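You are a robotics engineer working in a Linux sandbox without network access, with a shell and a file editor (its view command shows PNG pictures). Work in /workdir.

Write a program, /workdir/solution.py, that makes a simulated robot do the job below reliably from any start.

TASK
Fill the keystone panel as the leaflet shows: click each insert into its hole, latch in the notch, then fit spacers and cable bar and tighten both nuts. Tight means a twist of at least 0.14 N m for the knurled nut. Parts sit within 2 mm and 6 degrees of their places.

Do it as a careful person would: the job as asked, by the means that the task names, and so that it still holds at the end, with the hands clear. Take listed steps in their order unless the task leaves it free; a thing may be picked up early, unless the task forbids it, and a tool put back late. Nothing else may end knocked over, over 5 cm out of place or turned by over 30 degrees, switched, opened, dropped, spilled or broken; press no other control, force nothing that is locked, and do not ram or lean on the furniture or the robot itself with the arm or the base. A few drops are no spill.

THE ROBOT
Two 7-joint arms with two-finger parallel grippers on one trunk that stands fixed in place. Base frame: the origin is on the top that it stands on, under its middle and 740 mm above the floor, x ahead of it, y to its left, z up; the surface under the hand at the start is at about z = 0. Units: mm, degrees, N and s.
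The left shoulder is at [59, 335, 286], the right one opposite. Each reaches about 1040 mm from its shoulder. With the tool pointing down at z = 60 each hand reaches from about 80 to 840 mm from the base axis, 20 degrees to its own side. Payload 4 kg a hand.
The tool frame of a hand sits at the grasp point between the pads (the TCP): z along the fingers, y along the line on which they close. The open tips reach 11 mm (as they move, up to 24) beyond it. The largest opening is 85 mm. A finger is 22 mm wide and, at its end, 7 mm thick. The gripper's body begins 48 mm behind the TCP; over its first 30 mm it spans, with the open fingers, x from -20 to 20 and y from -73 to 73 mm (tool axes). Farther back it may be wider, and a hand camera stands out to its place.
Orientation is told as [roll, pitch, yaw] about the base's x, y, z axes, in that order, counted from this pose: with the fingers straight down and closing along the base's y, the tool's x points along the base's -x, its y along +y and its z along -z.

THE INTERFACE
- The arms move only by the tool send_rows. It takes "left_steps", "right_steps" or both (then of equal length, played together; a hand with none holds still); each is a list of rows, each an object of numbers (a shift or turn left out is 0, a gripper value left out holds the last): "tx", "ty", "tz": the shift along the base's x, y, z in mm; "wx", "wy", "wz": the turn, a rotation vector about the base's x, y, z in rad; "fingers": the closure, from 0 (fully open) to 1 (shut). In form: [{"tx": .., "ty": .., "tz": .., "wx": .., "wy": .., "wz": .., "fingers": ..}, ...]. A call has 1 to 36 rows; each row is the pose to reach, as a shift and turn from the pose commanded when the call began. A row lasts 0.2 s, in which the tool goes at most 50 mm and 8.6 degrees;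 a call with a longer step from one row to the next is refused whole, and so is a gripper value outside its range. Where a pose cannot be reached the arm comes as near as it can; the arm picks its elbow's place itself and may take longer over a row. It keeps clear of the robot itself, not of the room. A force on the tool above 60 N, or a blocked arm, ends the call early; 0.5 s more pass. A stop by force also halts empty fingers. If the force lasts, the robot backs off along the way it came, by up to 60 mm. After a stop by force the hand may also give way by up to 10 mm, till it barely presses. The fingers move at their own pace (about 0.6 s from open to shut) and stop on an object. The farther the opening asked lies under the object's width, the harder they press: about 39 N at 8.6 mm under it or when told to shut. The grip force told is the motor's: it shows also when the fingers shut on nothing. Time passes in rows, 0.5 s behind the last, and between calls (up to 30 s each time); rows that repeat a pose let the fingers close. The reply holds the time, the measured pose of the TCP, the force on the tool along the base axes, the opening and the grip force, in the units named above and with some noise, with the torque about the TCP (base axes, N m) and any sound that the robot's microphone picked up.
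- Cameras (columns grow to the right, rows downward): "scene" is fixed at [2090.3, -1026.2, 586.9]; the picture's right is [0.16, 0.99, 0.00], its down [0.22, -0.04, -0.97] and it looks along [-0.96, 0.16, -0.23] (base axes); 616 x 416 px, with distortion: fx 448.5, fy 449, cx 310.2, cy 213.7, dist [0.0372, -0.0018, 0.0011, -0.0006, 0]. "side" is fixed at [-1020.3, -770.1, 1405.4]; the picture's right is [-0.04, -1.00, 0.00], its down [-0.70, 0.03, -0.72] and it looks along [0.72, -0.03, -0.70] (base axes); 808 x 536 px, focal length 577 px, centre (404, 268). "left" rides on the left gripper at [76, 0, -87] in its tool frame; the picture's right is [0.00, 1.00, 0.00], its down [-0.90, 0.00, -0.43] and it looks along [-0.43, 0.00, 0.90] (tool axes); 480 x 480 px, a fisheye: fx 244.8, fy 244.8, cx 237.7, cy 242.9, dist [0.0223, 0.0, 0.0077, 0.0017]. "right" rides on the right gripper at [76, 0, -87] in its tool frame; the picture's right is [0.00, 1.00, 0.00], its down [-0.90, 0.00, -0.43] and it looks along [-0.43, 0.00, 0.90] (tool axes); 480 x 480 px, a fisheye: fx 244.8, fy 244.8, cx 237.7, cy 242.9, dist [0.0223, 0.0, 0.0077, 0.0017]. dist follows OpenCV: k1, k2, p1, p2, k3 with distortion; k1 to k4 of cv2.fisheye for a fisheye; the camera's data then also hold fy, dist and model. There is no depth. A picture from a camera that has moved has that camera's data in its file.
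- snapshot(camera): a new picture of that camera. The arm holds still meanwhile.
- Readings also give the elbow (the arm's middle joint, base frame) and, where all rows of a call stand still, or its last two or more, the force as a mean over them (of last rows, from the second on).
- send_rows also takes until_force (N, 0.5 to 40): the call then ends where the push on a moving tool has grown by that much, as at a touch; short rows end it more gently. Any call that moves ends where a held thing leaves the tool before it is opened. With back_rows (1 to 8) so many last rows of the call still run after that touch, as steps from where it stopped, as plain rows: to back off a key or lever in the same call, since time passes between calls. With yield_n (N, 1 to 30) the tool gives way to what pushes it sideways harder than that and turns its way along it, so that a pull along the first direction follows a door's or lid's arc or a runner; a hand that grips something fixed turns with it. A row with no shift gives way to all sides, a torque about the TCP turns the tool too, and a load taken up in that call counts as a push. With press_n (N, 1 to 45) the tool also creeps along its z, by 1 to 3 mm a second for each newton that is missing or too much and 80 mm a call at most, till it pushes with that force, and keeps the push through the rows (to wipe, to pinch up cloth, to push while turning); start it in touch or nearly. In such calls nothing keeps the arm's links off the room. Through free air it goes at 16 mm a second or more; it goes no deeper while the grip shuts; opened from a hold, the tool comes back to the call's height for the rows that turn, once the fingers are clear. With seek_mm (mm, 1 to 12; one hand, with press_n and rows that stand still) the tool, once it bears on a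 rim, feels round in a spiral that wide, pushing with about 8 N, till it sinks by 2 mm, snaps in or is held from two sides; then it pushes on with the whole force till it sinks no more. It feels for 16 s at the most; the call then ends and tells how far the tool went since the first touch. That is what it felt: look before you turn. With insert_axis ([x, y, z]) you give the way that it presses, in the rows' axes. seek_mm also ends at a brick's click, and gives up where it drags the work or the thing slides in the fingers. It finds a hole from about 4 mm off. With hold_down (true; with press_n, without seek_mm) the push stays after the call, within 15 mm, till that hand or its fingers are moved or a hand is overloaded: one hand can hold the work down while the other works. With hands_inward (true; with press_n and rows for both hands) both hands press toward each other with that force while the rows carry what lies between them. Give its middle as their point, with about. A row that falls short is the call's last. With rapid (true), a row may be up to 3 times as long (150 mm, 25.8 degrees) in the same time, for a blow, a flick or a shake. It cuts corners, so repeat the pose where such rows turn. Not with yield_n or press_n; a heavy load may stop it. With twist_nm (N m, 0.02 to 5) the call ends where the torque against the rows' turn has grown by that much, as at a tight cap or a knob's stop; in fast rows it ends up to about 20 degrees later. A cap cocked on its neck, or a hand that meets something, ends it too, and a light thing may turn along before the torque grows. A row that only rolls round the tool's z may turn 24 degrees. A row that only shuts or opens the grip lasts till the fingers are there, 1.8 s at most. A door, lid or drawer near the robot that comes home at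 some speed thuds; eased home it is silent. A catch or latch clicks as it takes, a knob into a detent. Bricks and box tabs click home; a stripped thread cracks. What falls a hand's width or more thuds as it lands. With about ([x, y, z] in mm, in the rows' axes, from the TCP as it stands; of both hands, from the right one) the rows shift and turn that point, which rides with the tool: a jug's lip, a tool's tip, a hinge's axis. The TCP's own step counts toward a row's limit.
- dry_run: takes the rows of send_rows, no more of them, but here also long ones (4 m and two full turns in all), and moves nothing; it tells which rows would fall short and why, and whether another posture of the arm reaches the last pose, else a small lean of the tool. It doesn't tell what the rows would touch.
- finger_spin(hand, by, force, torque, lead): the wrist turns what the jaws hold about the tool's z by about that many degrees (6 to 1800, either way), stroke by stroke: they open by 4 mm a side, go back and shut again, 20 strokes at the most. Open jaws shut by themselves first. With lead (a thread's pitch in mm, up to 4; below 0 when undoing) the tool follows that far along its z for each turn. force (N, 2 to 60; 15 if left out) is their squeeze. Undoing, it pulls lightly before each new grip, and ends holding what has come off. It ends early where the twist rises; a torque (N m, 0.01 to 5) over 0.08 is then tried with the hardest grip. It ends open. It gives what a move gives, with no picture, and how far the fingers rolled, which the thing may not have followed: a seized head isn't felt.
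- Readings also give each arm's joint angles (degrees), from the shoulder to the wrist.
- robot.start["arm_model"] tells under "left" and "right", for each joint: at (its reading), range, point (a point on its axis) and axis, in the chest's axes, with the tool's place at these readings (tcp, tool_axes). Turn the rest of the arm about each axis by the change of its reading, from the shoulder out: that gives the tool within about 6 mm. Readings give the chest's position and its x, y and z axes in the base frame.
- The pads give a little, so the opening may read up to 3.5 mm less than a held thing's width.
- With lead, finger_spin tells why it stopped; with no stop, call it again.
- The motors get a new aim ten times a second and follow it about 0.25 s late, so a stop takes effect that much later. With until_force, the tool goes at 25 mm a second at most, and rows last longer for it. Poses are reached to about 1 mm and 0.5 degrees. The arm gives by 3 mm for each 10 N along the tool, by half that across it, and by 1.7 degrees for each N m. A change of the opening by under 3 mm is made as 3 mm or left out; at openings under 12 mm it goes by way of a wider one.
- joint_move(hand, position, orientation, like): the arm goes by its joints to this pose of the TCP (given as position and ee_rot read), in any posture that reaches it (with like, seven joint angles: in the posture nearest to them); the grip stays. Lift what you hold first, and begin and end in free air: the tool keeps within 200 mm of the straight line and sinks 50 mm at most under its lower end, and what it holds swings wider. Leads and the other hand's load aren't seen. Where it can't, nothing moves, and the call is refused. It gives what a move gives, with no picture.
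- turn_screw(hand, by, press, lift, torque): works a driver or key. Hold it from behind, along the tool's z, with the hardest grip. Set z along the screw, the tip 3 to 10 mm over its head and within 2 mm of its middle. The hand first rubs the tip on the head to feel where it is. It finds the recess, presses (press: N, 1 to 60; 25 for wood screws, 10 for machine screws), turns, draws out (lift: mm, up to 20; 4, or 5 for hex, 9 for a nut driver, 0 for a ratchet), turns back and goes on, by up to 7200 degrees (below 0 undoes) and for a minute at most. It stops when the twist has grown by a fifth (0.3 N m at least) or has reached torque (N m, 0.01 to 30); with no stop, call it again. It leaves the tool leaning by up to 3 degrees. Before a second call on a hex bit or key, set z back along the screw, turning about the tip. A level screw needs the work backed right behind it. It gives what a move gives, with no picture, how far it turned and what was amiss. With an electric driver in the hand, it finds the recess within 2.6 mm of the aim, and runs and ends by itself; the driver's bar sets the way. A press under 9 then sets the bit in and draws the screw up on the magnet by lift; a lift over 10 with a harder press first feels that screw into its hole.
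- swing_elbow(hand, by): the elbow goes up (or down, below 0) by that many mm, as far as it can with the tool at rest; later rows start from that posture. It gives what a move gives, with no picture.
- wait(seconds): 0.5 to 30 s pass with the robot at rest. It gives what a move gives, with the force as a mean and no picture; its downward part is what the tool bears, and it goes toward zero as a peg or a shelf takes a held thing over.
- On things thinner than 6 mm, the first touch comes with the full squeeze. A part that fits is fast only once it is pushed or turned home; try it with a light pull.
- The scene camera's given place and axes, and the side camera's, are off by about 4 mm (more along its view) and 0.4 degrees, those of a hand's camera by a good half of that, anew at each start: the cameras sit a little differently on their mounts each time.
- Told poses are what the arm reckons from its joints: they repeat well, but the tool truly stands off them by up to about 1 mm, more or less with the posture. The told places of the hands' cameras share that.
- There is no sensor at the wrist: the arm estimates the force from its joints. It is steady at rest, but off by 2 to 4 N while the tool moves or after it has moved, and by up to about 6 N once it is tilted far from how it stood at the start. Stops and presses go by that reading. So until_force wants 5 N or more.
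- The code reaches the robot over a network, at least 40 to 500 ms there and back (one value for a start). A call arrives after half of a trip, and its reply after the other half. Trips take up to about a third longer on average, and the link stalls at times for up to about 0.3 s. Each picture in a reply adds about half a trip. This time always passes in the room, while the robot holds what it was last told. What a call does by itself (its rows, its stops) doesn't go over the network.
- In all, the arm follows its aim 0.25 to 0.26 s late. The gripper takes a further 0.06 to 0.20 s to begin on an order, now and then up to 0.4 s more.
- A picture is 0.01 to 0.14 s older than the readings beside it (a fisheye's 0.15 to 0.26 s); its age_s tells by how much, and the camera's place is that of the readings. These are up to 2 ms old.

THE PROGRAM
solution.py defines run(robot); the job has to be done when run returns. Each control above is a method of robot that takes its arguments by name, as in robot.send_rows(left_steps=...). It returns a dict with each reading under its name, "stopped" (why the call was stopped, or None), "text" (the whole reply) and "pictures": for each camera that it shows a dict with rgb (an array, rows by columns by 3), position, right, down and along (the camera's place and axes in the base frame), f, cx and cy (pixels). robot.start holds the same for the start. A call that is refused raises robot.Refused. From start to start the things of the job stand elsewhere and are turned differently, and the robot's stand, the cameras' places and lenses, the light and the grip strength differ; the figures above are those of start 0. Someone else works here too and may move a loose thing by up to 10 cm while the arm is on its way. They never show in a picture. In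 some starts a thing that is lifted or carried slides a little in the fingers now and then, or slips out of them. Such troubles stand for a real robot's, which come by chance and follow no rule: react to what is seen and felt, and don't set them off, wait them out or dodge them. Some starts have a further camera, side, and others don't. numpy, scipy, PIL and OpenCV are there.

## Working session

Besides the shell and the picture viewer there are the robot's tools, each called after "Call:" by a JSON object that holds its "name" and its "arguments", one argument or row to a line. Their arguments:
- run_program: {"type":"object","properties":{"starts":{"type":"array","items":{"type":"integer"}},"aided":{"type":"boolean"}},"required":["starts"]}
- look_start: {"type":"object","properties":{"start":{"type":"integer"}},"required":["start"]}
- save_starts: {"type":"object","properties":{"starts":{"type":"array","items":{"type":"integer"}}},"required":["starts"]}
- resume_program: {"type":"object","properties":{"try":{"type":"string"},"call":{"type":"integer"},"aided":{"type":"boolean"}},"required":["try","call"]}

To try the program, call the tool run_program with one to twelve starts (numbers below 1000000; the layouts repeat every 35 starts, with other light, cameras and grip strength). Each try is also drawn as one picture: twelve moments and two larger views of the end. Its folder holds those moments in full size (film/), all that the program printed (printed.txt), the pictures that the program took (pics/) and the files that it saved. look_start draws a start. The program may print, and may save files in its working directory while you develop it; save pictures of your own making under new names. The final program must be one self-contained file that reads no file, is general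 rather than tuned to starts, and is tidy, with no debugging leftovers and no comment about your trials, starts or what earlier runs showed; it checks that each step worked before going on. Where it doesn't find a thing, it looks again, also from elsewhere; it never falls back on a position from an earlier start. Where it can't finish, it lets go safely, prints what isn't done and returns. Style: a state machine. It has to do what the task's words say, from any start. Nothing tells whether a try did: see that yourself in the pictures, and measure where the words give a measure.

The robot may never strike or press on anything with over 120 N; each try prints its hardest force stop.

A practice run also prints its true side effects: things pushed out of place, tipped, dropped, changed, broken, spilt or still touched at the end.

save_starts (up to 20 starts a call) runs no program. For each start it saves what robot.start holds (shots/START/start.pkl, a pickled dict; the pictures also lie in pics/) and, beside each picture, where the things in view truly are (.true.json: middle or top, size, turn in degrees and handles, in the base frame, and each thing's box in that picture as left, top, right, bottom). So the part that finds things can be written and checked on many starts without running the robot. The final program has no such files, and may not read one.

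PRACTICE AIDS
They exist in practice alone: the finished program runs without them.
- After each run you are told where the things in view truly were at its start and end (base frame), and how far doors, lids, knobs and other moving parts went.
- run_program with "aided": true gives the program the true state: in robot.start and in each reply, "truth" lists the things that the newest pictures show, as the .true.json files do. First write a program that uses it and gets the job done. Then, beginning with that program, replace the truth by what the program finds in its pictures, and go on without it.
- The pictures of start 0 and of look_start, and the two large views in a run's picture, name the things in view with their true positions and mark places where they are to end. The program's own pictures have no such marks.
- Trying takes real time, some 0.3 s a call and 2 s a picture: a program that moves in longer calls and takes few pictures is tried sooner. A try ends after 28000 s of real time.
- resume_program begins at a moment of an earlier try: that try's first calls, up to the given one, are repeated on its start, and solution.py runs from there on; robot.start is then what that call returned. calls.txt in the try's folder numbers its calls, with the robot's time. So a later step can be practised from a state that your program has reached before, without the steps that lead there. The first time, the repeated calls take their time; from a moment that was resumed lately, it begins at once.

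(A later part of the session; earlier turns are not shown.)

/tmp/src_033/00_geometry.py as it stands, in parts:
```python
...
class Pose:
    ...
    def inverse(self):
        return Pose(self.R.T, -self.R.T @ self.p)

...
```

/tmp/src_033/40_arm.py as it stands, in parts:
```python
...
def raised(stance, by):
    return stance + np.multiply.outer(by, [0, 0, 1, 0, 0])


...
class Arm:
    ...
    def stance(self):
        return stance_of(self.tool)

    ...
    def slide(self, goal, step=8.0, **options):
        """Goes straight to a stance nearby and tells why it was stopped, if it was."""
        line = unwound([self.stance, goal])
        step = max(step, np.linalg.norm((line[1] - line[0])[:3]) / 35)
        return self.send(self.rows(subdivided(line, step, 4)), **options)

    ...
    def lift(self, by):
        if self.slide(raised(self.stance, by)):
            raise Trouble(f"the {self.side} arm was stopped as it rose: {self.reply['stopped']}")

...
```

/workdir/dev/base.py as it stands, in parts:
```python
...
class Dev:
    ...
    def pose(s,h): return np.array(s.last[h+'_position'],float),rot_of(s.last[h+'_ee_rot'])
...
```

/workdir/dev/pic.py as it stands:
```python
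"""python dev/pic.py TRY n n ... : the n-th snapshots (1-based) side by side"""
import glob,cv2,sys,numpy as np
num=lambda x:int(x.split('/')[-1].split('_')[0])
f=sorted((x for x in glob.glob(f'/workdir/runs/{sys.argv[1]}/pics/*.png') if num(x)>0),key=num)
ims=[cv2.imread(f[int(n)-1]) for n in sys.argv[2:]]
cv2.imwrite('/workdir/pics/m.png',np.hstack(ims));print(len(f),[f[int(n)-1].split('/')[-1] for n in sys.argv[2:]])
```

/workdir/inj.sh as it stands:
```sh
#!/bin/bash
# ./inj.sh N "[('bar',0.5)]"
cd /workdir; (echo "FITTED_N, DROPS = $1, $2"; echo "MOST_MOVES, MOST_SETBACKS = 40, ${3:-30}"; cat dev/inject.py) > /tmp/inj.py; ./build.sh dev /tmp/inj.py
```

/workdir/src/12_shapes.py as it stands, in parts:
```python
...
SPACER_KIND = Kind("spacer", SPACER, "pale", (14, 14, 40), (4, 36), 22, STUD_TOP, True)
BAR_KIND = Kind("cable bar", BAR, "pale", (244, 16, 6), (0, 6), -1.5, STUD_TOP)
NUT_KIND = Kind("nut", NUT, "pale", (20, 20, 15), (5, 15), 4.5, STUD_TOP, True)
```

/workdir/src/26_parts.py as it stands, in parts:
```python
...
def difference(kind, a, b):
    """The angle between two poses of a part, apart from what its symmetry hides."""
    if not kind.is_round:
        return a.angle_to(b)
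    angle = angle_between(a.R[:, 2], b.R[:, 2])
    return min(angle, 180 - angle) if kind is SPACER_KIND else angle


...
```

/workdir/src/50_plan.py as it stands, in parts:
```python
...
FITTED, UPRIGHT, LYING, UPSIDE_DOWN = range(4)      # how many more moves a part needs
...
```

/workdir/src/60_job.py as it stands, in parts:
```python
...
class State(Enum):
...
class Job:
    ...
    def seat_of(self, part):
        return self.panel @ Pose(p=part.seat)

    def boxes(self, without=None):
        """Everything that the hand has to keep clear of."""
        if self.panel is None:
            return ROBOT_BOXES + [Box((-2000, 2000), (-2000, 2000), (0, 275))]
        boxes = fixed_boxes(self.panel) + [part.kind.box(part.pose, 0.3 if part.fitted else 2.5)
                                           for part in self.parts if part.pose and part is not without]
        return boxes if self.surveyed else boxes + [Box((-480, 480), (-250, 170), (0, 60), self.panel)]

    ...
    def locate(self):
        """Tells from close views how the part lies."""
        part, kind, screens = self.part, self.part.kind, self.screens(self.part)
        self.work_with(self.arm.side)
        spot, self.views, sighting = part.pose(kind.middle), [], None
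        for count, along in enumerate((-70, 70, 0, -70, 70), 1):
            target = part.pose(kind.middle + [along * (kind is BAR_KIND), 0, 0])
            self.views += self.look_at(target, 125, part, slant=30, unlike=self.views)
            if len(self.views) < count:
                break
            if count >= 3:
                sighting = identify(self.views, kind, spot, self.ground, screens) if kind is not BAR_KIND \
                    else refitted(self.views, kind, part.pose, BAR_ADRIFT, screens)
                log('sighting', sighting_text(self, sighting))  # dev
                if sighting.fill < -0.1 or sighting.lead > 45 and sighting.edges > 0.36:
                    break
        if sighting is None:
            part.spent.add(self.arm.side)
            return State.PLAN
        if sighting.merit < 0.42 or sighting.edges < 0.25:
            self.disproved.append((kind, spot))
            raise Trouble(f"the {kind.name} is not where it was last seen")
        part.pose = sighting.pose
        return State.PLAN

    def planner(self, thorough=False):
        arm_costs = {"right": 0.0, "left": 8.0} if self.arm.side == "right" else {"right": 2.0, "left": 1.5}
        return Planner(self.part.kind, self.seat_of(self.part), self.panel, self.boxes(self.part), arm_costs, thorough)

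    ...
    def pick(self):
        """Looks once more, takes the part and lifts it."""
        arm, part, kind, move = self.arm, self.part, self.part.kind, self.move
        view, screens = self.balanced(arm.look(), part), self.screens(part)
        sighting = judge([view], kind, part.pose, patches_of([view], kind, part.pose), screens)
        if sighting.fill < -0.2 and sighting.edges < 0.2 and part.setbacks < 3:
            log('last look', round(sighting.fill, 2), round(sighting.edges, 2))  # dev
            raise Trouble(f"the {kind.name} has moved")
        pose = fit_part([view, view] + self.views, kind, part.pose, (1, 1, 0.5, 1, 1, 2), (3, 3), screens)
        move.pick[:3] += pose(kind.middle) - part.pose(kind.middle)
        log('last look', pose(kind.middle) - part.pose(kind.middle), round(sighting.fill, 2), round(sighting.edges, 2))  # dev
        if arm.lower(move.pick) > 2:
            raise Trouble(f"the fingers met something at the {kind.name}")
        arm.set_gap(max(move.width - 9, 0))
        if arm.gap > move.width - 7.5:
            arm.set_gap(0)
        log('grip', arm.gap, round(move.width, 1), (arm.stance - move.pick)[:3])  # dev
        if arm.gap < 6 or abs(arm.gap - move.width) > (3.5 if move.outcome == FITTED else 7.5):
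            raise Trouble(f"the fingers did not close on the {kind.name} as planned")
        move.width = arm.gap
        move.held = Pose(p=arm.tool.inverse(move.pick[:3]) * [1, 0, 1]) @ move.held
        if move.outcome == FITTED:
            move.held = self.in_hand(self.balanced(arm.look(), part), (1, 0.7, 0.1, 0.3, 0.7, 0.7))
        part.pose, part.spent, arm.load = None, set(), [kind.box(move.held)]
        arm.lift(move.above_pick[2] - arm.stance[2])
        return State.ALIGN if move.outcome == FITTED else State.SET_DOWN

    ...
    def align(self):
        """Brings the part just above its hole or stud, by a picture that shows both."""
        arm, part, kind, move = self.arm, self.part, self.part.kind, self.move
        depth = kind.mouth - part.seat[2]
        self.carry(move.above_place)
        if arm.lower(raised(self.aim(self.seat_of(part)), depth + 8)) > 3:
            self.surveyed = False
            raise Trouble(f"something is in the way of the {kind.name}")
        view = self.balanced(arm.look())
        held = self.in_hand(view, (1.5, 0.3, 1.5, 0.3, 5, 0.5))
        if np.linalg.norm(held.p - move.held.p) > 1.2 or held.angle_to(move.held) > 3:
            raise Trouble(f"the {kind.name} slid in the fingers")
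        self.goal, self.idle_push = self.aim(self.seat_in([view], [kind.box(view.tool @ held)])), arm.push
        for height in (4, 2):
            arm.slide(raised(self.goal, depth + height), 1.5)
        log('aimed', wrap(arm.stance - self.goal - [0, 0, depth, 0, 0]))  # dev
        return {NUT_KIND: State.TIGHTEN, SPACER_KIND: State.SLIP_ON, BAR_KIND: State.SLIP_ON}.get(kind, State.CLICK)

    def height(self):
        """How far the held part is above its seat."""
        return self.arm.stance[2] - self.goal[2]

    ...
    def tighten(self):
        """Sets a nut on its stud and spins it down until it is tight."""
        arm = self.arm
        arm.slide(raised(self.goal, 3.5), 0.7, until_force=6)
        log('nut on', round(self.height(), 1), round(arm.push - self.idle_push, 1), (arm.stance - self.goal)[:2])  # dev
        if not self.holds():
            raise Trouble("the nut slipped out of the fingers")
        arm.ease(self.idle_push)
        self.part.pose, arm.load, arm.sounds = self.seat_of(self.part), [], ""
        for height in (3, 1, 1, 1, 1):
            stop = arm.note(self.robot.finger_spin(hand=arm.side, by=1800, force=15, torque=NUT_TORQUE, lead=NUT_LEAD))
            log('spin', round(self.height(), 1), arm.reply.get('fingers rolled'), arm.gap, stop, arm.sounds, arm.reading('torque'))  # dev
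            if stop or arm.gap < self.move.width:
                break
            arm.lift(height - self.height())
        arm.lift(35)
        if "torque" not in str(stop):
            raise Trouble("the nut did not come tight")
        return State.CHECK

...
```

```bash
cd /workdir; tail -24 runs/036_start157/detail.txt | head -20 | cut -c1-230; grep -E "aimed|nut on|spin" runs/036_start157/log.txt | cut -c1-100
```

```text
364 send_rows right 7 {'tx': -160.48, 'ty': -28.15, 'tz': 2.87, 'wx': -0.26, 'wy': 0.04, 'wz': 0.26} {} [472.0, -137.6, 117.7] [1.8, 0.2, 0.2] 37.2 None 
367 send_rows right 6 {'tx': -117.27, 'ty': 68.72, 'tz': 5.92, 'wz': 0.26} {} [354.2, -69.7, 123.3] [2.5, 0.4, 0.4] 37.2 None 
370 send_rows right 9 {'tx': -199.61, 'ty': 69.46, 'tz': 9.07, 'wx': -0.21, 'wy': -0.16, 'wz': 0.78} {} [154.1, 0.0, 132.8] [1.5, -0.6, 0.8] 37.2 None 
373 send_rows right 17 {'tx': 504.8, 'ty': -114.68, 'tz': -57.27, 'wz': -0.79} {} [659.9, -114.6, 74.6] [-0.9, 0.0, 0.3] 37.2 None 
376 send_rows right 9 {'tx': -114.21, 'ty': -30.79, 'tz': 1.75} {} [545.4, -145.1, 77.6] [0.3, -1.3, 0.3] 37.2 None 
379 send_rows right 5 {'tx': 48.29, 'ty': -44.43, 'tz': -17.91, 'wx': 0.26, 'wy': 0.03, 'wz': -0.26} {} [593.5, -190.0, 58.9] [0.8, -0.5, 0.4] 37.2 None 
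382 send_rows right 1 {'fingers': 0.62} {} [593.4, -189.8, 58.9] [0.8, -0.6, 0.1] 32.0 None 
383 send_rows right 19 {'tx': -3.53, 'ty': 90.43, 'tz': 68.19, 'wx': -0.47, 'wy': 0.27, 'wz': -1.03} {} [590.0, -99.7, 126.8] [-0.7, -0.8, -0.3] 32.0 None 
385 send_rows right 5 {'tx': -0.36, 'ty': 0.45, 'tz': -24.4} {'until_force': 9.0} [590.0, -98.9, 103.1] [0.4, -1.5, 1.2] 32.0 None 
386 send_rows right 4 {'tx': -0.36, 'ty': -0.35, 'tz': -4.7} {'until_force': 9.0} [589.6, -98.8, 97.8] [-0.5, -0.4, 1.3] 32.0 None 
387 send_rows right 1 {'fingers': 0.87} {} [589.5, -98.6, 97.9] [-0.8, 0.2, 1.3] 20.0 None 
388 send_rows right 1 {'fingers': 1.0} {} [589.5, -98.7, 97.9] [-0.9, 0.4, 1.6] 20.0 None 
390 send_rows right 4 {'tz': 29.19} {} [589.4, -99.4, 127.1] [-1.0, -0.9, -4.1] 20.0 None 
392 send_rows right 3 {'tx': -7.23, 'ty': 0.61, 'tz': -0.4} {} [582.9, -99.3, 127.2] [2.3, -1.6, -2.6] 20.0 None 
393 send_rows right 4 {'tx': -0.22, 'ty': 0.96, 'tz': -19.01} {'until_force': 9.0} [582.1, -97.4, 107.8] [1.6, -1.1, 0.4] 20.0 None 
394 send_rows right 3 {'tx': 0.58, 'ty': -0.94, 'tz': -3.61} {'until_force': 9.0} [582.4, -98.4, 104.4] [0.3, -0.9, -0.5] 19.5 None 
396 send_rows right 3 {'tx': -0.33, 'ty': 0.02, 'tz': -4.21} {} [583.2, -98.9, 100.7] [1.7, -1.1, 1.0] 19.5 None 
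397 send_rows right 2 {'tx': -1.13, 'ty': 0.52, 'tz': -2.51} {} [581.6, -98.6, 97.9] [1.9, -1.4, 0.4] 19.5 None 
398 send_rows right 7 {'tx': 0.47, 'ty': 0.22, 'tz': -4.21} {'until_force': 6} [581.6, -98.3, 97.7] [0.8, -0.7, 0.2] 19.5 stopped in row 7 (right hand): the force on the tool changed by as much as was asked; the commanded pose now
399 finger_spin right 1 {} {'hand': 'right', 'by': 1800, 'force': 15, 'torque': 0.22, 'lead': 0.8} [581.0, -98.6, 97.2] [-0.2, -0.5, -0.3] 30.4 the twist at the wrist rose to the torque asked for 
    aimed [0.53 1.31 6.61 0.09 0.1 ]
    nut on 12.2 -1.4 [0.63 1.21]
    spin 10.3 910.0 29.6 None  [ 0.08  0.1  -0.1 ]
    spin 3.0 720.0 29.1 None  [-0.03  0.    0.02]
    spin 2.9 540.0 29.1 the twist at the wrist rose to the torque asked for  [ 0.26  0.06 -0.16]
    aimed [-0.47 -0.22  1.71 -0.01 -0.2 ]
    nut on 7.5 0.7 [-0.47  0.08]
    spin 7.0 22.0 30.4 the twist at the wrist rose to the torque asked for  [ 0.17  0.08 -0.1 ]
```

```bash
cd /workdir; grep -v "claim\|found\|elbow" runs/036_start157/log.txt | sed -n 5,80p | cut -c1-140; grep -n "'fingers': 1.0\|finger_spin" runs/036_start157/detail.txt | cut -c1-150
```

```text
    survey 10 [('nut', (112, 0, 73))]
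CHOOSE  call 58 pic 17 t 3412.0 cpu 3 right J[ 71  17  -5 118   2  44 -76]
LOCATE nut call 58 pic 17 t 3412.0 cpu 3 right J[ 71  17  -5 118   2  44 -76]
    sighting [111.   -0.2  74.5] tilt 2 yaw -4 e 0.60 f 0.52 lead 366
PLAN nut call 67 pic 20 t 3423.0 cpu 3 right J[ 67  52  30  89  10  45 -99]
    move right out 0 pick [581. -99.  96. 210.   0.] place [582. -99.  91. 210.   0.] w 20 o 32 c 0.0
PICK nut call 70 pic 20 t 3429.6 cpu 3 right J[ 18  45 -11  74   9  62   0]
    last look [ 0.15 -0.23 -0.09] 0.26 0.39
    grip 20.0 20 [ 0.38 -0.53 -0.13]
    in hand d [-0.21  0.3  -0.  ] rot [ 0.01 -0.01  0.  ] e [ 0.71 41.2 ]
ALIGN nut call 77 pic 22 t 3438.0 cpu 4 right J[ 18  45 -11  75   9  61   0]
    in hand d [ 0.27 -0.01 -0.08] rot [0.   3.85 0.  ] e [ 0.65 41.8 ]
!! ALIGN: the nut slid in the fingers
RECOVER nut call 82 pic 23 t 3442.6 cpu 4 right J[ 18  47 -11  75   9  58  -1]
SET_DOWN nut call 84 pic 23 t 3445.8 cpu 4 right J[ 18  45 -11  74   9  62   0]
    set down 8.8 0.8
LOCATE nut call 90 pic 23 t 3453.8 cpu 4 right J[ 18  44 -11  74   9  63   0]
    sighting [98.5 -5.5 71.8] tilt 89 yaw 115 e 0.24 f 0.18 lead 8
    sighting [100.   -0.7  79.3] tilt 91 yaw 70 e 0.38 f 0.27 lead 122
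PLAN nut call 102 pic 27 t 3470.9 cpu 5 right J[ 41  41  16  87 -14  54 -95]
    move right out 2 pick [570. -99.  96. 188.   0.] place [570. -21.  40. 255.  -1.] w 20 o 32 c 2.7
PICK nut call 105 pic 27 t 3480.0 cpu 8 right J[ 21  43  -6  76   5  61 -20]
    last look [-0.02 -0.38  0.01] 0.07 0.44
    grip 19.5 20.0 [ 0.26 -0.53  0.95]
SET_DOWN nut call 111 pic 28 t 3488.3 cpu 8 right J[ 21  43  -6  76   5  61 -19]
    set down 2.4 4.5
LOCATE nut call 117 pic 28 t 3498.9 cpu 8 right J[ 22  53 -21  69  19  61  31]
    sighting [99.  79.1 25.2] tilt 90 yaw -108 e 0.37 f 0.97 lead 207
PLAN nut call 126 pic 31 t 3508.7 cpu 8 right J[  9  55 -34  76  46  54 108]
    move right out 1 pick [565. -36.  42.  76. -35.] place [594.   5.  39. 165.  55.] w 20 o 32 c 3.8
PICK nut call 131 pic 31 t 3522.1 cpu 9 right J[ 14  45   0 100 -65  34 -64]
    last look -0.77 0.07
!! PICK: the nut has moved
RECOVER nut call 132 pic 32 t 3522.1 cpu 9 right J[ 14  45   0 100 -65  34 -64]
SURVEY nut call 134 pic 32 t 3525.2 cpu 9 right J[ 16  42   2 100 -62  36 -68]
    survey 10 [('nut', (100, 80, 23))]
CHOOSE nut call 164 pic 42 t 3555.1 cpu 11 right J[ 97  20  23 122  12  36 -84]
LOCATE nut call 164 pic 42 t 3555.1 cpu 11 right J[ 97  20  23 122  12  36 -84]
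    sighting [97.8 79.6 25.1] tilt 90 yaw 78 e 0.36 f 0.93 lead 191
    sighting [97.9 79.7 25.2] tilt 90 yaw -136 e 0.33 f 0.92 lead 170
    sighting [98.1 79.5 25.1] tilt 90 yaw -121 e 0.31 f 0.90 lead 160
PLAN nut call 181 pic 47 t 3578.7 cpu 14 right J[ 26  45 -10  91  46  36  97]
    move right out 1 pick [565. -36.  42.  77. -35.] place [594.   6.  39. 165.  55.] w 20 o 32 c 3.8
PICK nut call 188 pic 47 t 3595.0 cpu 15 right J[ 24  46  15 100 -73  43 -59]
    last look -0.79 0.1
!! PICK: the nut has moved
RECOVER nut call 189 pic 48 t 3595.0 cpu 15 right J[ 24  46  15 100 -73  43 -59]
SURVEY nut call 191 pic 48 t 3598.2 cpu 15 right J[ 25  43  16 100 -70  44 -63]
    survey 10 [('nut', (99, 80, 23))]
CHOOSE nut call 221 pic 58 t 3628.5 cpu 17 right J[ 83  16  11 117 -16  55 -47]
LOCATE nut call 221 pic 58 t 3628.5 cpu 17 right J[ 83  16  11 117 -16  55 -47]
    sighting [97.9 79.5 25.4] tilt 90 yaw -116 e 0.34 f 0.90 lead 167
    sighting [98.1 79.4 25.3] tilt 90 yaw -111 e 0.32 f 0.89 lead 152
    sighting [98.2 79.3 25.2] tilt 89 yaw -113 e 0.32 f 0.93 lead 182
PLAN nut call 240 pic 63 t 3658.6 cpu 20 right J[ 32  65  14  44 -22  95 -20]
    move right out 1 pick [565. -36.  42.  76. -35.] place [594.   5.  39. 165.  54.] w 20 o 32 c 3.7
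PICK nut call 245 pic 63 t 3669.2 cpu 21 right J[ 24  45  15 101 -74  43 -58]
    last look [ 0.04 -0.01  0.11] -0.79 0.1
    grip 20.0 20.0 [-0.27 -0.18  0.47]
SET_DOWN nut call 251 pic 64 t 3677.0 cpu 21 right J[ 24  46  15 100 -73  43 -59]
    set down 0.7 1.4
LOCATE nut call 260 pic 64 t 3695.1 cpu 21 right J[  64   55   15   97   80   39 -141]
    sighting [140.2  98.8  22.2] tilt 0 yaw 2 e 0.47 f 1.26 lead 199
PLAN nut call 269 pic 67 t 3706.3 cpu 22 right J[ 14  69 -39  46  38  86   2]
    move right out 0 pick [611.  -0.  43. 210.   0.] place [582. -99.  91. 210.   0.] w 20 o 32 c 0.1
PICK nut call 272 pic 67 t 3710.5 cpu 22 right J[ 16  63 -39  55  36  72 -19]
    last look [ 0.16  0.08 -0.03] 1.27 0.47
    grip 19.5 20 [0.3  0.62 1.19]
    in hand d [0.38 0.26 0.  ] rot [ 0.01  0.04 -0.  ] e [ 0.3 41.2]
ALIGN nut call 279 pic 69 t 3718.6 cpu 22 right J[ 17  63 -38  55  36  71 -19]
    in hand d [0.11 0.04 0.08] rot [ 0.01  0.48 -0.  ] e [ 0.7 41.6]
    panel [ 5.17 -1.64  0.  ] -0.3 [ 0.51 64.  ]
    aimed [0.53 1.31 6.61 0.09 0.1 ]
TIGHTEN nut call 287 pic 70 t 3729.8 cpu 22 right J[ 14  48 -18  74  16  60  -4]
    nut on 12.2 -1.4 [0.63 1.21]
    spin 10.3 910.0 29.6 None  [ 0.08  0.1  -0.1 ]
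32:75 send_rows right 1 {'fingers': 1.0} {} [581.7, -99.7, 95.5] [1.0, -1.1, 1.8] 20.0 None 
53:110 send_rows right 1 {'fingers': 1.0} {} [570.4, -100.4, 97.2] [0.3, -0.9, 1.6] 19.5 None 
113:250 send_rows right 1 {'fingers': 1.0} {} [564.3, -36.4, 42.6] [1.6, 0.0, -0.2] 20.0 None 
130:277 send_rows right 1 {'fingers': 1.0} {} [611.2, 0.6, 44.6] [-0.5, -0.9, 1.7] 19.5 None 
139:289 finger_spin right 1 {} {'hand': 'right', 'by': 1800, 'force': 15, 'torque': 0.22, 'lead': 0.8} [590.7, -98.8, 102.2] [0.3, -0.4, -0.4] 29.6 No
141:291 finger_spin right 1 {} {'hand': 'right', 'by': 1800, 'force': 15, 'torque': 0.22, 'lead': 0.8} [590.7, -98.5, 94.9] [0.6, 0.3, 0.1] 29.1 None 
143:293 finger_spin right 1 {} {'hand': 'right', 'by': 1800, 'force': 15, 'torque': 0.22, 'lead': 0.8} [589.9, -98.4, 94.8] [-0.2, -1.1, 0.9] 29.1 the
182:388 send_rows right 1 {'fingers': 1.0} {} [589.5, -98.7, 97.9] [-0.9, 0.4, 1.6] 20.0 None 
190:399 finger_spin right 1 {} {'hand': 'right', 'by': 1800, 'force': 15, 'torque': 0.22, 'lead': 0.8} [581.0, -98.6, 97.2] [-0.2, -0.5, -0.3] 30.4 th
```

```bash
cd /workdir; awk '$1>=71 && $1<=84' runs/036_start157/detail.txt | cut -c1-190; python dev/pic.py 036_start157 22 23
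```

```text
72 send_rows right 6 {'tx': -0.38, 'ty': -0.67, 'tz': -25.37} {'until_force': 9.0} [581.3, -99.1, 99.4] [0.1, -0.4, 2.5] 32.0 None 
73 send_rows right 3 {'ty': -0.07, 'tz': -3.77} {'until_force': 9.0} [581.0, -99.4, 95.5] [-0.5, 0.0, 2.0] 32.0 None 
74 send_rows right 1 {'fingers': 0.87} {} [581.8, -99.8, 95.5] [0.6, -0.8, 1.8] 20.0 None 
75 send_rows right 1 {'fingers': 1.0} {} [581.7, -99.7, 95.5] [1.0, -1.1, 1.8] 20.0 None 
77 send_rows right 4 {'tz': 29.1} {} [580.8, -99.1, 126.7] [0.3, -0.2, -0.6] 20.0 None 
79 send_rows right 3 {'tx': 1.37, 'ty': 0.31} {} [581.8, -99.2, 125.3] [-0.2, -1.0, 0.0] 20.0 None 
80 send_rows right 4 {'tx': 0.46, 'ty': 0.81, 'tz': -16.73} {'until_force': 9.0} [582.3, -98.0, 107.7] [0.3, 0.8, 0.4] 20.0 None 
81 send_rows right 3 {'tx': -0.04, 'ty': -0.39, 'tz': -3.13} {'until_force': 9.0} [583.2, -98.9, 104.8] [-1.1, -0.8, 1.0] 20.0 None 
83 wait right 1 {} {'seconds': 0.5} [583.1, -98.8, 104.6] [-1.1, -0.8, 0.9] 20.0 None 
84 send_rows right 3 {'tz': 22.1} {} [583.2, -98.6, 127.7] [0.1, -0.8, -1.5] 20.0 None 
104 ['2386_right.png', '2390_right.png']
```

```bash
cd /workdir; grep -v "claim\|found\|elbow" runs/036_start157/log.txt | sed -n 81,120p | cut -c1-140; python dev/pic.py 036_start157 23 70; python - <<'E'
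import cv2
im=cv2.imread('/workdir/pics/m.png'); cv2.imwrite('/workdir/pics/m.png',cv2.resize(im[60:420],None,fx=1.4,fy=1.4))
E
```

```text
    spin 3.0 720.0 29.1 None  [-0.03  0.    0.02]
    spin 2.9 540.0 29.1 the twist at the wrist rose to the torque asked for  [ 0.26  0.06 -0.16]
CHECK nut call 294 pic 70 t 3923.0 cpu 22 right J[ 22  45  -2  72   2  63 -17]
    panel [-2.19  0.17  0.  ] -0.09 [  0.27 158.  ]
    check [109.9   0.1  70.6] tilt 0 yaw -0 e 0.11 f 0.02 lead inf 1.1 0.2
    panel [-1.71  0.01  0.01] 0.32 [  0.28 421.  ]
    check [108.8  -0.9  65.9] tilt 0 yaw 0 e 0.16 f 0.01 lead inf 4.0 0.3
    panel [-2.32  0.01  0.03] 0.32 [  0.26 574.  ]
    check [109.5  -0.5  64.4] tilt 1 yaw 0 e 0.22 f 0.05 lead inf 5.2 0.7
!! CHECK: the nut is not in its seat
RECOVER nut call 306 pic 74 t 3934.2 cpu 23 right J[ 10  48 -12  78  11  56  20]
SURVEY nut call 309 pic 74 t 3938.3 cpu 23 right J[ 10  46 -12  78  11  56  20]
    survey 20 [('nut', (123, 2, 71))]
CHOOSE nut call 371 pic 94 t 4006.8 cpu 29 right J[ 47  21 -17 122 -15  38  99]
LOCATE nut call 371 pic 94 t 4006.8 cpu 29 right J[ 47  21 -17 122 -15  38  99]
    sighting [119.7  -0.6  77. ] tilt 2 yaw 60 e 0.58 f 0.92 lead 398
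PLAN nut call 380 pic 97 t 4019.6 cpu 30 right J[ -6  50  -7  88 -34  48 115]
    move right out 0 pick [590. -99.  98. 210.   0.] place [582. -99.  91. 210.   0.] w 20 o 32 c 0.0
PICK nut call 383 pic 97 t 4027.1 cpu 30 right J[ 43  49  39  73 -31  68  28]
    last look [-0.22  0.13  0.23] 0.25 0.31
    grip 20.0 20 [-0.14  0.55 -0.5 ]
    in hand d [-0.51  0.14 -0.  ] rot [-0.    0.02 -0.  ] e [ 0.65 41.8 ]
ALIGN nut call 390 pic 99 t 4035.1 cpu 30 right J[ 43  49  39  73 -30  68  27]
    in hand d [-0.04  0.05  0.07] rot [ 0.01  0.42 -0.  ] e [ 0.63 41.8 ]
    panel [-0.61 -0.04 -0.  ] 0.13 [ 0.44 60.  ]
    aimed [-0.47 -0.22  1.71 -0.01 -0.2 ]
TIGHTEN nut call 397 pic 100 t 4042.8 cpu 30 right J[ 44  51  38  77 -32  64  29]
    nut on 7.5 0.7 [-0.47  0.08]
    spin 7.0 22.0 30.4 the twist at the wrist rose to the torque asked for  [ 0.17  0.08 -0.1 ]
CHECK nut call 400 pic 100 t 4059.0 cpu 30 right J[ 46  49  44  75 -34  69   3]
    panel [ 0.09  0.06 -0.04] 0.24 [  0.32 323.  ]
    check [111.4  -0.2  70.3] tilt 0 yaw 0 e 0.60 f 0.26 lead inf 1.1 0.3
CHOOSE nut call 406 pic 102 t 4063.2 cpu 30 right J[ 49  50  39  77 -30  76   8]
LEAVE nut call 406 pic 102 t 4063.2 cpu 30 right J[ 49  50  39  77 -30  76   8]
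!! The panel is filled and both nuts are tight.
104 ['2390_right.png', '2594_right.png']
```

View /workdir/pics/m.png

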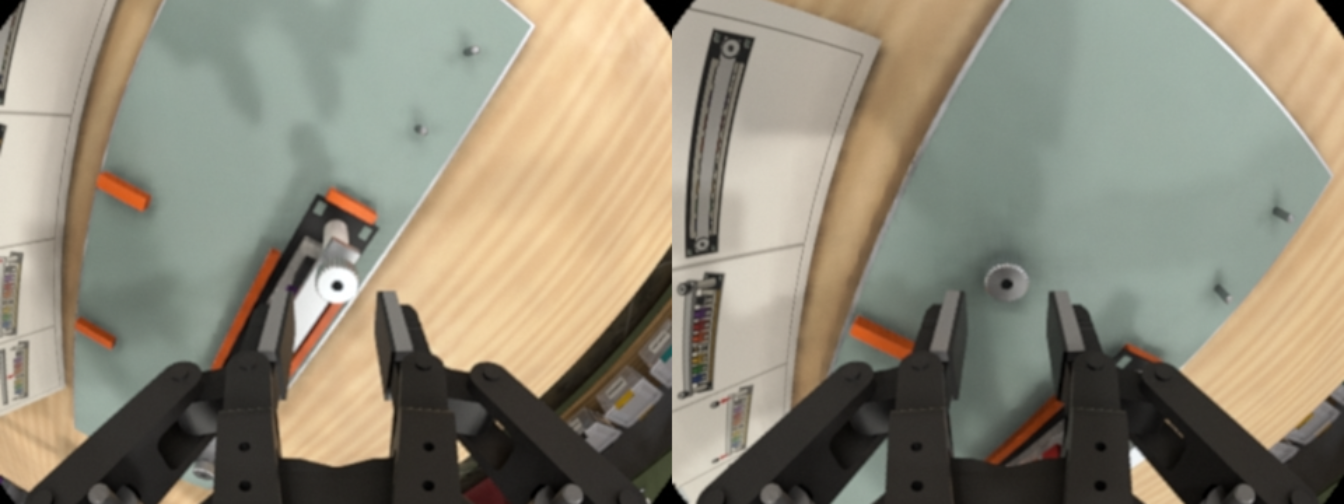

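```bash
cd /workdir; python dev/pic.py 036_start157 25 72 73; python - <<'E'
import cv2
im=cv2.imread('/workdir/pics/m.png'); cv2.imwrite('/workdir/pics/m.png',im[60:420])
E
```

```text
104 ['2401_right.png', '2606_right.png', '2619_right.png']
```

View /workdir/pics/m.png

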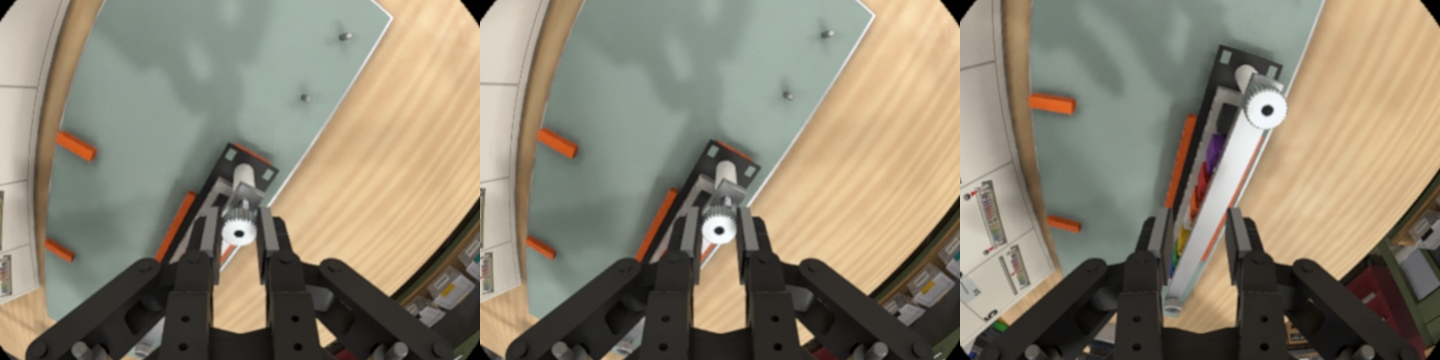

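```bash
cd /workdir; python - <<'E'
def sub(f,a,b,n=1):
    s=open(f).read(); assert s.count(a)>=1,(f,a); open(f,'w').write(s.replace(a,b) if n==0 else s.replace(a,b,n))
f='src/60_job.py'
sub(f,'''    def boxes(self, without=None):''','''    def has_entered(self, part, pose):
        """Whether the part, in that pose, is the right way round in its hole or on its stud."""
        kind, seat = part.kind, self.seat_of(part)
        x, y, z = seat.inverse(pose(kind.middle)) - kind.middle
        return np.hypot(x, y) < 3.5 and z < kind.mouth - part.seat[2] + 1 and difference(kind, pose, seat) < 10

    def boxes(self, without=None):''')
sub(f,'''        part.pose = sighting.pose
        return State.PLAN
''','''        part.pose = sighting.pose
        for twin in self.parts:
            if twin.kind is kind and not twin.fitted and self.has_entered(twin, sighting.pose):
                part.pose, twin.pose, self.part = twin.pose, part.pose, twin
        return State.PLAN
''')
sub(f,'''        """Looks once more, takes the part and lifts it."""''','''        """Looks once more, takes the part and lifts it. One that has entered already might lift the panel along."""''')
sub(f,'''        arm.lift(move.above_pick[2] - arm.stance[2])
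        return State.ALIGN''','''        if move.outcome == FITTED and self.has_entered(part, pose):
            self.goal, self.idle_push = raised(arm.stance, (self.seat_of(part)(kind.middle) - pose(kind.middle))[2]), arm.push
            return self.fitting
        arm.lift(move.above_pick[2] - arm.stance[2])
        return State.ALIGN''')
sub(f,'''        return {NUT_KIND: State.TIGHTEN, SPACER_KIND: State.SLIP_ON, BAR_KIND: State.SLIP_ON}.get(kind, State.CLICK)
''','''        return self.fitting

    @property
    def fitting(self):
        """The state that fits the part."""
        states = {NUT_KIND: State.TIGHTEN, SPACER_KIND: State.SLIP_ON, BAR_KIND: State.SLIP_ON}
        return states.get(self.part.kind, State.CLICK)
''')
sub(f,'''        arm.slide(raised(self.goal, 3.5), 0.7, until_force=6)
''','''        if self.height() > 4.5:
            arm.slide(raised(self.goal, 3.5), 0.7, until_force=6)
''')
E
./inj.sh 12 "[]" 12; cat src/50_plan.py
```

```text
2230 solution.py


# ---------------------------------------------------------------- planning how to take a part and where to put it

FITTED, UPRIGHT, LYING, UPSIDE_DOWN = range(4)      # how many more moves a part needs
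TILTS = (-45, -40, -35, -25, -15, -8, 0, 8, 15, 25, 35, 40, 45, 50, 55, 58)
PAD_HALF_WIDTH, GROUND_MARGIN = 11.0, 1.5
TIP_POINT = np.array([0, 0, TIP])
SHOVING_GAPS = ((0, -7), (30, 15), (17, -15.5), (25, -19.5))    # with the TCP's place ahead of the face that pushes


@dataclass
class Move:
    """Taking a part up at one stance and letting it go at another."""
    side: str
    pick: np.ndarray
    held: Pose          # the part in the tool frame
    width: float
    opening: float
    outcome: int
    cost: float
    swing: float = 0.0  # how far the tilt changes on the way
    place: np.ndarray = None
    above_pick: np.ndarray = None
    above_place: np.ndarray = None
    way: np.ndarray = None
    undone: bool = False    # whether the part is on its way back to where it was taken


def closings(kind, pose, step):
    """Yields the yaws at which jaws can close on a part, each with the attitude that they force on it."""
    if kind.is_round:
        level = np.cross(UP, pose.R[:, 2]) if abs(pose.R[2, 2]) < 0.98 else np.array([1.0, 0, 0])
    else:
        level = min(pose.R.T[:2], key=lambda axis: abs(axis[2]))
    for yaw in heading(level) + np.arange(0, 360, step):
        across = turn(z=yaw)[:, 1]
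        own = across @ pose.R
        faces = unit([own * [1, 1, 0], own * UP] if kind.is_round else np.diag(own))
        face = pose.R @ max(faces, key=lambda face: face @ own)
        aligning = unit(np.cross(face, across)) * np.radians(angle_between(face, across))
        yield yaw, Rotation.from_rotvec(aligning).as_matrix() @ pose.R


def swings(kind, yaw, attitude):
    """Yields the changes of tilt after which a held part can be set down, each with how it then rests."""
    ahead, across, _ = -turn(z=yaw).T
    endwise = abs(attitude[:, 2] @ across) > 0.5
    if endwise and kind.is_round:
        yield 0.0, LYING
        return
    axis = attitude[:, 0 if endwise else 2]
    outcomes = [LYING] * 4 if endwise else [UPRIGHT, LYING, UPRIGHT if kind is SPACER_KIND else UPSIDE_DOWN, LYING]
    for quarter, outcome in enumerate(outcomes):
        swing = wrap(np.degrees(np.arctan2(axis @ ahead, axis[2])) - 90 * quarter)
        yield swing, outcome
        if kind is NUT_KIND and outcome == LYING and abs(swing) > 60:
            yield swing - 10 * np.sign(swing), outcome


def width_of(kind, held):
    """How wide a held part is between the pads."""
    across = np.abs(held.R[1])
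    return np.hypot(*across[:2]) * kind.size[0] + across[2] * kind.size[2] if kind.is_round else across @ kind.size


class Planner:
    """Finds the moves that bring one part nearer to its seat."""

    def __init__(self, kind, seat, panel, boxes, arm_costs, thorough=False):
        self.kind, self.seat, self.panel, self.arm_costs, self.thorough = kind, seat, panel, arm_costs, thorough
        self.room, self.hands, self.openings = Room(boxes), {}, {}
        spots = panel(grid(np.arange(-260, 261, 20), (56, 78, 100), [BOARD_TOP]))
        self.standing = Room([box for box in boxes if box.corners()[:, 2].max() > BOARD_TOP + 1])
        free = self.standing.distance(spots, 45)
        self.spots = spots[free > 25]
        onward = np.min([self.easiest(arm, self.spots + 30 * UP) + self.easiest(arm, seat.p + 40 * UP)
                         for arm in SHOULDERS], axis=0)
        self.spot_costs = ((45 - free[free > 25]) / 14) ** 2 + np.minimum(onward, 8) / 2 \
            + np.linalg.norm(self.spots - seat.p, axis=1) / 120

    def fitting_tilts(self):
        return (0,) if self.kind is NUT_KIND else (0, -7, 7, -13, 13)

    def easiest(self, side, places):
        """The least strain with which an arm holds a part upright over the places."""
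        yaws = heading(places - SHOULDERS[side]) + 180
        return np.min([strain(side, stances_with(np.zeros(3), places, yaws, tilt)) for tilt in self.fitting_tilts()], 0)

    def opening_at(self, side, stance, width, least=0.0):
        """The widest opening with which the hand can come down to the stance and close there, or None."""
        key = (side, *stance.round(1), round(width), round(least))
        if key not in self.openings:
            clear = (gap for gap in max(width, least) + np.array([12, 7]) if self.is_clear(side, stance, gap))
            self.openings[key] = next(clear, None) if self.is_clear(side, stance, width) else None
        return self.openings[key]

    def hand(self, side, gap):
        key = side, round(gap)
        self.hands[key] = self.hands.get(key) or Hand(*key)
        return self.hands[key]

    def is_clear(self, side, stance, gap):
        clearance = self.hand(side, gap).clearance(self.room, raised(stance, np.array([0, 3, 15, 35])))
        return np.all(clearance > [0.5, 1.5, 1.5, 1.5])

    def moves(self, pose, outcomes, sides=SHOULDERS):
        """Yields moves with one of the outcomes for a part with that pose, the best first.

        Each has a clear way, and leaves the part where a move with a better outcome can follow.
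        """
        for move in self.candidates(pose, outcomes, sides):
            tool, top = tool_pose(move.pick), self.kind.box(pose).corners()[:, 2].max()
            move.above_pick = raised(move.pick, max(top - tool(TIP_POINT)[2], 5) + 18)
            move.above_place = raised(move.place, 30 + (self.kind.mouth - self.seat.p[2]) * (move.outcome == FITTED))
            task = (Hand(move.side, move.width, [self.kind.box(move.held)]), self.room, move.above_pick, move.above_place,
                    winding(move.side, move.pick))
            move.way = next(itertools.chain(ways(*task), detours(*task)), None)
            if move.way is None: log('no way', move.side, move.outcome, level=2)  # dev
            if move.way is not None and (move.outcome == FITTED or next(
                    self.moves(tool_pose(move.place) @ move.held, [move.outcome - 1]), None)):
                yield move

    def candidates(self, pose, outcomes, sides):
        if FITTED in outcomes:
            yield from itertools.islice(self.fitting_moves(pose, sides), 8)
        grips = [grip for outcome in set(outcomes) - {FITTED} if self.kind is not BAR_KIND
                 for grip in itertools.islice(self.grips(pose, outcome, sides), 8)]
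        for grip in sorted(grips, key=lambda grip: grip.cost + 5 * grip.outcome):
            yield from self.with_places(grip)[:3]

    def fitting_moves(self, pose, sides=SHOULDERS):
        """Yields the moves that take an upright part to its seat, the best first."""
        kind, axis = self.kind, pose.R[:, 2]
        if (abs(axis[2]) if kind is SPACER_KIND else axis[2]) < np.cos(np.radians(10)):
            return
        pose = about_middle(kind, turn(z=self.seat.yaw if kind.is_round else pose.yaw), pose(kind.middle))
        turns = np.arange(0, 360, 15) if kind.is_round else (0, 180)
        twists = turns if kind.is_round or kind is BAR_KIND else [0]
        own, twist, tilt = grid(turns, twists, self.fitting_tilts()).T
        tips = np.multiply.outer(np.maximum(kind.tips, Ground(self.panel).height(pose.p) + GROUND_MARGIN - pose.p[2])
                                 + PAD_HALF_WIDTH * np.abs(np.sin(np.radians(tilt))), UP)
        picks = stances_with(TIP_POINT, pose(tips), pose.yaw + own, tilt)
        places = stances_with(TIP_POINT, self.seat(tips), self.seat.yaw + own + twist, tilt)
        costs = np.array([strain(side, picks) + strain(side, places) + self.arm_costs[side]
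                          + np.abs(winding(side, picks) - winding(side, places)) / 90 + (tilt / 8) ** 2
                          + np.abs(winding(side, places)) / 180 for side in SHOULDERS])
        for side, k, cost in by_cost(costs, sides):
            opening = self.opening_at(side, picks[k], kind.size[1])
            if opening and self.opening_at(side, places[k], kind.size[1]):
                spun = Pose(turn(z=-twist[k]))
                yield Move(side, picks[k], tool_pose(picks[k]).inverse @ pose @ spun, kind.size[1], opening, FITTED,
                           cost, place=places[k])

    def grips(self, pose, outcome, sides=SHOULDERS):
        """Yields the ways to take a part so that it can be set down with that outcome, roughly the best first."""
        kind, middle = self.kind, pose(self.kind.middle)
        step, tilts, count = (7.5, range(-45, 59, 5), 2500) if self.thorough else (15, TILTS, 200)
        options = [(attitude, yaw, tilt, swing, pose.angle_to(Pose(attitude)))
                   for yaw, attitude in closings(kind, pose, step)
                   for swing, result in swings(kind, yaw, attitude) if result == outcome
                   for tilt in tilts if TILTS[0] - 1 <= tilt + swing <= TILTS[-1] + 1]
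        if not options:
            return
        yaw, tilt, swing, skew = np.array([option[1:] for option in options]).T
        stances = stances_with(TIP_POINT - 5 * UP, middle, yaw, tilt)
        costs = np.array([strain(side, stances) + self.arm_costs[side] + (skew / 9) ** 2
                          + (tilt / 60) ** 2 + ((tilt + swing) / 60) ** 2 for side in SHOULDERS])
        for side, k, cost in itertools.islice(by_cost(costs, sides), count):
            aligned = about_middle(kind, options[k][0], middle)
            span = 2 * np.abs((pose(kind.shape.points) - middle) @ turn(z=yaw[k])[:, 1]).max()
            width = width_of(kind, tool_pose(stances[k]).inverse @ aligned)
            dip = width / 2 * np.sin(np.radians(skew[k]))
            for pick, hold in self.finger_places(side, aligned, stances[k], swing[k], width, max(span - 3, width), dip):
                opening = self.opening_at(side, pick, width, span - 3)
                if opening:
                    yield Move(side, pick, tool_pose(pick).inverse @ aligned, width, opening, outcome,
                               cost + 8 * max(0.55 - hold, 0), swing[k])
                    break

    def finger_places(self, side, pose, stance, swing, width, span, dip):
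        """The best few stances of that yaw and tilt, each with the share of a part that the pads cover.

        Until the jaws have levelled a leaning part, one of its faces lies lower by the dip.
        """
        kind, axes, middle, hand = self.kind, tool_axes(stance), pose(self.kind.middle), self.hand(side, span + 7)
        if hand.clearance(self.room, stance, 9) < -16:
            return []
        core = (pose(kind.core()) - middle - dip * UP) @ axes
        tips = grid(np.arange(-12, 12.1, 1.5), [0], np.arange(-10, 20, 0.75))
        later = tool_axes(stance + [0, 0, 0, 0, swing])
        hold = np.mean((np.abs(core[:, 0] - tips[:, None, 0]) < PAD_HALF_WIDTH - 1) & (core[:, 2] < tips[:, None, 2]), 1)
        room_later = tips @ later[2] - PAD_HALF_WIDTH * abs(later[2, 0]) + drop(kind, later @ axes.T @ pose.R)
        tips, hold = (values[(hold > 0.2) & (room_later > GROUND_MARGIN)] for values in (tips, hold))
        if not len(tips):
            return []
        edges = [(x, y, 0) for x in (-11, -4, 4, 11) for y in (width / 2, span / 2 + 10.5)] \
            + [(x, y, z) for x in (-11, 11) for y in (width / 2, span / 2 + 17) for z in (-9, -15, -22)]
        edges = np.vstack([edges, np.multiply(edges, (1, -1, 1))])
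        clear = self.room.distance(middle + (tips[:, None] + edges) @ axes.T, 4).min(1)
        stances = stances_with(TIP_POINT, middle + tips @ axes.T, *stance[3:])
        order = np.argsort(-hold * (1 + 0.08 * clear - 0.005 * np.abs(tips[:, 0])))
        order = order[((clear > GROUND_MARGIN) & np.isfinite(strain(side, stances)))[order]]
        if self.thorough and len(order):
            order = order[::len(order) // 24 + 1]
            order = order[hand.clearance(self.room, stances[order], 2) > 1]
        return [(stances[k], hold[k]) for k in order[::len(order) // 3 + 1]]

    def with_places(self, grip):
        """The grip with places on the board from which the part can go on, the best first."""
        side, tilt, moves = grip.side, grip.pick[4] + grip.swing, []
        height = drop(self.kind, tool_axes(np.array([0, 0, 0, 0, tilt])) @ grip.held.R)
        for yaw in self.panel.yaw + np.arange(0, 360, 15):
            places = stances_with(grip.held(self.kind.middle), self.spots + height * UP, yaw, tilt)
            costs = self.spot_costs + strain(side, places) + np.abs(winding(side, places) - winding(side, grip.pick)) / 150
            clear = (k for k in np.argsort(costs)[:8] if np.isfinite(costs[k])
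                     and self.opening_at(side, places[k], grip.width) == grip.width + 12)
            for k in itertools.islice(clear, 1):
                pose = tool_pose(places[k]) @ grip.held
                onward = next(self.fitting_moves(pose) if grip.outcome == UPRIGHT else self.grips(pose, grip.outcome - 1),
                              None)
                if onward:
                    moves.append(replace(grip, place=places[k], cost=grip.cost + costs[k] + onward.cost))
        return sorted(moves, key=lambda move: move.cost)

    def shifts(self, pose):
        """The free ways in which a part can slide, those that lead farthest into the open first."""
        skin, shares = self.kind.box(pose).skin(5) + 2 * UP, np.linspace(0, 1, 8)[:, None]
        touching = min(self.room.distance(skin).min(), 0) - 1
        bearings = pose.yaw + np.arange(0, 360, 90) if self.kind is BAR_KIND else self.panel.yaw + np.arange(0, 360, 30)
        shifts = [turn(z=bearing) @ [length, 0, 0] for bearing, length in grid(bearings, (25, 40, 55))]
        middle = pose(self.kind.middle) * [1, 1, 0] + BOARD_TOP * UP
        return sorted((shift for shift in shifts if self.room.distance(skin[:, None] + shares * shift).min() > touching),
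                      key=lambda shift: abs(np.linalg.norm(shift) - self.kind.size[0] / 4) / 12
                      - self.standing.distance(middle + shift, 35))

    def shoves(self, pose):
        """Yields side, opening, start and end of ways to push a part into the open with a finger, the best first."""
        kind, box = self.kind, self.kind.box(pose)
        skin, body = box.skin(5), Room([box])
        for shift, along in itertools.product(self.shifts(pose), (0, -60, 60, -110, 110) if kind is BAR_KIND else [0]):
            centre, (ahead, aside, _) = pose(kind.middle + [along, 0, 0]), turn(z=heading(shift)).T
            facing = skin[np.abs((skin - centre) @ aside) < PAD_HALF_WIDTH]
            face = centre + ahead * (((facing - centre) @ ahead).min() - 1.5)
            heights = np.arange(facing[:, 2].min() + GROUND_MARGIN, facing[:, 2].max() - 2, 1.5)
            height, yaw, tilt = grid(heights, heading(shift) + np.array([-90, 90]), (0, -10, 10)).T
            for gap, offset in SHOVING_GAPS:
                starts = stances_with(TIP_POINT, (face + offset * ahead) * [1, 1, 0] + np.outer(height, UP), yaw, tilt)
                ends, hands = starts + np.r_[shift, 0, 0], {side: self.hand(side, gap) for side in SHOULDERS}
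                fits = np.minimum(*(hands["right"].clearance(room, starts) for room in (self.room, body))) > 0.3
                costs = np.array([strain(side, starts) + strain(side, ends) + np.abs(tilt) / 10 + height / 4
                                  + np.abs(winding(side, starts)) / 180 + self.arm_costs[side] for side in SHOULDERS])
                for side, k, _ in by_cost(np.where(fits, costs, np.inf), SHOULDERS):
                    way = subdivided([raised(starts[k], 40), starts[k], ends[k], raised(ends[k], 40)], 6, 5)
                    if min(hands[side].clearance(self.room, way).min(), hands[side].clearance(body, way[:7]).min()) > 0.3:
                        yield side, gap, starts[k], ends[k]


def by_cost(costs, sides):
    """Yields side, index and cost for the finite costs of those sides; they come in one row for each arm."""
    costs = np.where([[side in sides] for side in SHOULDERS], costs, np.inf)
    for flat in np.argsort(costs, axis=None)[:np.isfinite(costs).sum()]:
        row, k = divmod(flat, costs.shape[1])
        yield list(SHOULDERS)[row], k, costs[row, k]
```

Call:
{"name": "resume_program", "arguments": {
  "try": "033_start157",
  "call": 2236
}}

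```text
start 157: the program ran to its end; ended at 3628 s after 93 calls; force stops 0; side effects: none; picture: runs/037_start157/film.png
truly, at the start (base frame, mm): bar spacer middle [329.0, -152.0, 20.0], turned 15.0 degrees; bar spacer middle [631.0, -174.0, 20.0], turned 154.0 degrees; cable bar middle [470.0, 36.0, 26.0], turned 0.0 degrees; panel jack middle [712.0, -203.0, 9.0], turned -2.0 degrees; panel jack middle [298.0, -190.0, 9.0], turned 135.0 degrees; panel jack middle [330.0, -26.0, 31.0], turned 12.0 degrees; coax coupler middle [498.0, -26.0, 31.0], turned -5.0 degrees; panel jack middle [145.0, -46.0, 9.0], turned -95.0 degrees; panel jack middle [638.0, -76.0, 23.0], turned -165.0 degrees; panel jack middle [726.0, -7.0, 23.0], turned -113.0 degrees; blanking insert middle [294.0, 12.0, 23.0], turned 173.0 degrees; knurled nut middle [807.0, -12.0, 8.0], turned 175.0 degrees; knurled nut middle [669.0, -31.0, 22.0], turned -115.0 degrees; keystone panel leaflet middle [462.0, 186.0, 133.0], turned 3.0 degrees; panel work board middle [470.0, -38.0, 14.0], turned 0.0 degrees; keystone panel middle [470.0, -100.0, 41.0], turned 0.0 degrees
truly, at the end (base frame, mm): bar spacer middle [583.0, -100.0, 36.0], turned 173.0 degrees; cable bar middle [471.0, -99.0, 59.0], turned 0.0 degrees; panel jack middle [386.0, -100.0, 32.0], turned -1.0 degrees; panel jack middle [410.0, -100.0, 32.0], turned -1.0 degrees; panel jack middle [434.0, -100.0, 32.0], turned 0.0 degrees; coax coupler middle [458.0, -100.0, 32.0], turned 0.0 degrees; panel jack middle [482.0, -100.0, 32.0], turned 0.0 degrees; panel jack middle [506.0, -100.0, 32.0], turned -1.0 degrees; panel jack middle [531.0, -100.0, 33.0], turned 0.0 degrees; blanking insert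 middle [554.0, -101.0, 26.0], turned 0.0 degrees; knurled nut middle [358.0, -99.0, 69.0], turned -136.0 degrees; knurled nut middle [582.0, -100.0, 69.0], turned 164.0 degrees; keystone panel middle [470.0, -100.0, 41.0], turned 0.0 degrees; panel work board middle [470.0, -38.0, 14.0], turned 0.0 degrees; keystone panel leaflet middle [462.0, 186.0, 133.0], turned 3.0 degrees
The panel is filled and both nuts are tight.
calls 90 pics 24 t 3628.0 cpu 5
```

```bash
cd /workdir; grep -v "claim\|found\|elbow" runs/037_start157/log.txt | sed -n 7,40p | cut -c1-120
```

```text
LOCATE nut call 58 pic 17 t 3412.3 cpu 3 right J[ 74  17  -1 118   1  45 -76]
    sighting [110.6   0.5  74.6] tilt 2 yaw -5 e 0.58 f 0.52 lead 330
PLAN nut call 67 pic 20 t 3423.8 cpu 4 right J[ 68  53  32  88   7  45 -97]
    move right out 0 pick [581. -98.  96. 210.   0.] place [582. -99.  91. 210.   0.] w 20 o 32 c 0.0
PICK nut call 70 pic 20 t 3430.4 cpu 4 right J[19 45 -9 74  8 62  1]
    last look [ 0.14 -0.11 -0.08] 0.19 0.24
    grip 20.0 20 [ 0.52 -0.44  0.45]
    in hand d [-0.12  0.34  0.  ] rot [ 0.01 -0.01  0.  ] e [ 0.7 42.6]
TIGHTEN nut call 76 pic 22 t 3436.5 cpu 4 right J[19 47 -9 76  8 58  0]
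    nut on 5.0 2.6 [-0.1 -0.2]
    spin 3.5 920.0 30.7 None  [ 0.17 -0.14 -0.06]
    spin 2.1 900.0 29.6 None  [-0.03 -0.21 -0.02]
    spin 0.6 360.0 30.4 the twist at the wrist rose to the torque asked for  [ 0.07 -0.04  0.14]
CHECK nut call 83 pic 22 t 3620.2 cpu 4 right J[ 24  45   0  74   0  62 -24]
    panel [ 0.08 -0.4  -0.04] -0.08 [  0.44 270.  ]
    check [111.2  -1.   69.6] tilt 0 yaw -0 e 0.61 f 0.39 lead inf 1.0 0.3
CHOOSE nut call 89 pic 24 t 3624.7 cpu 5 right J[ 22  36   0  99   0  45 -22]
LEAVE nut call 89 pic 24 t 3624.7 cpu 5 right J[ 22  36   0  99   0  45 -22]
!! The panel is filled and both nuts are tight.
```

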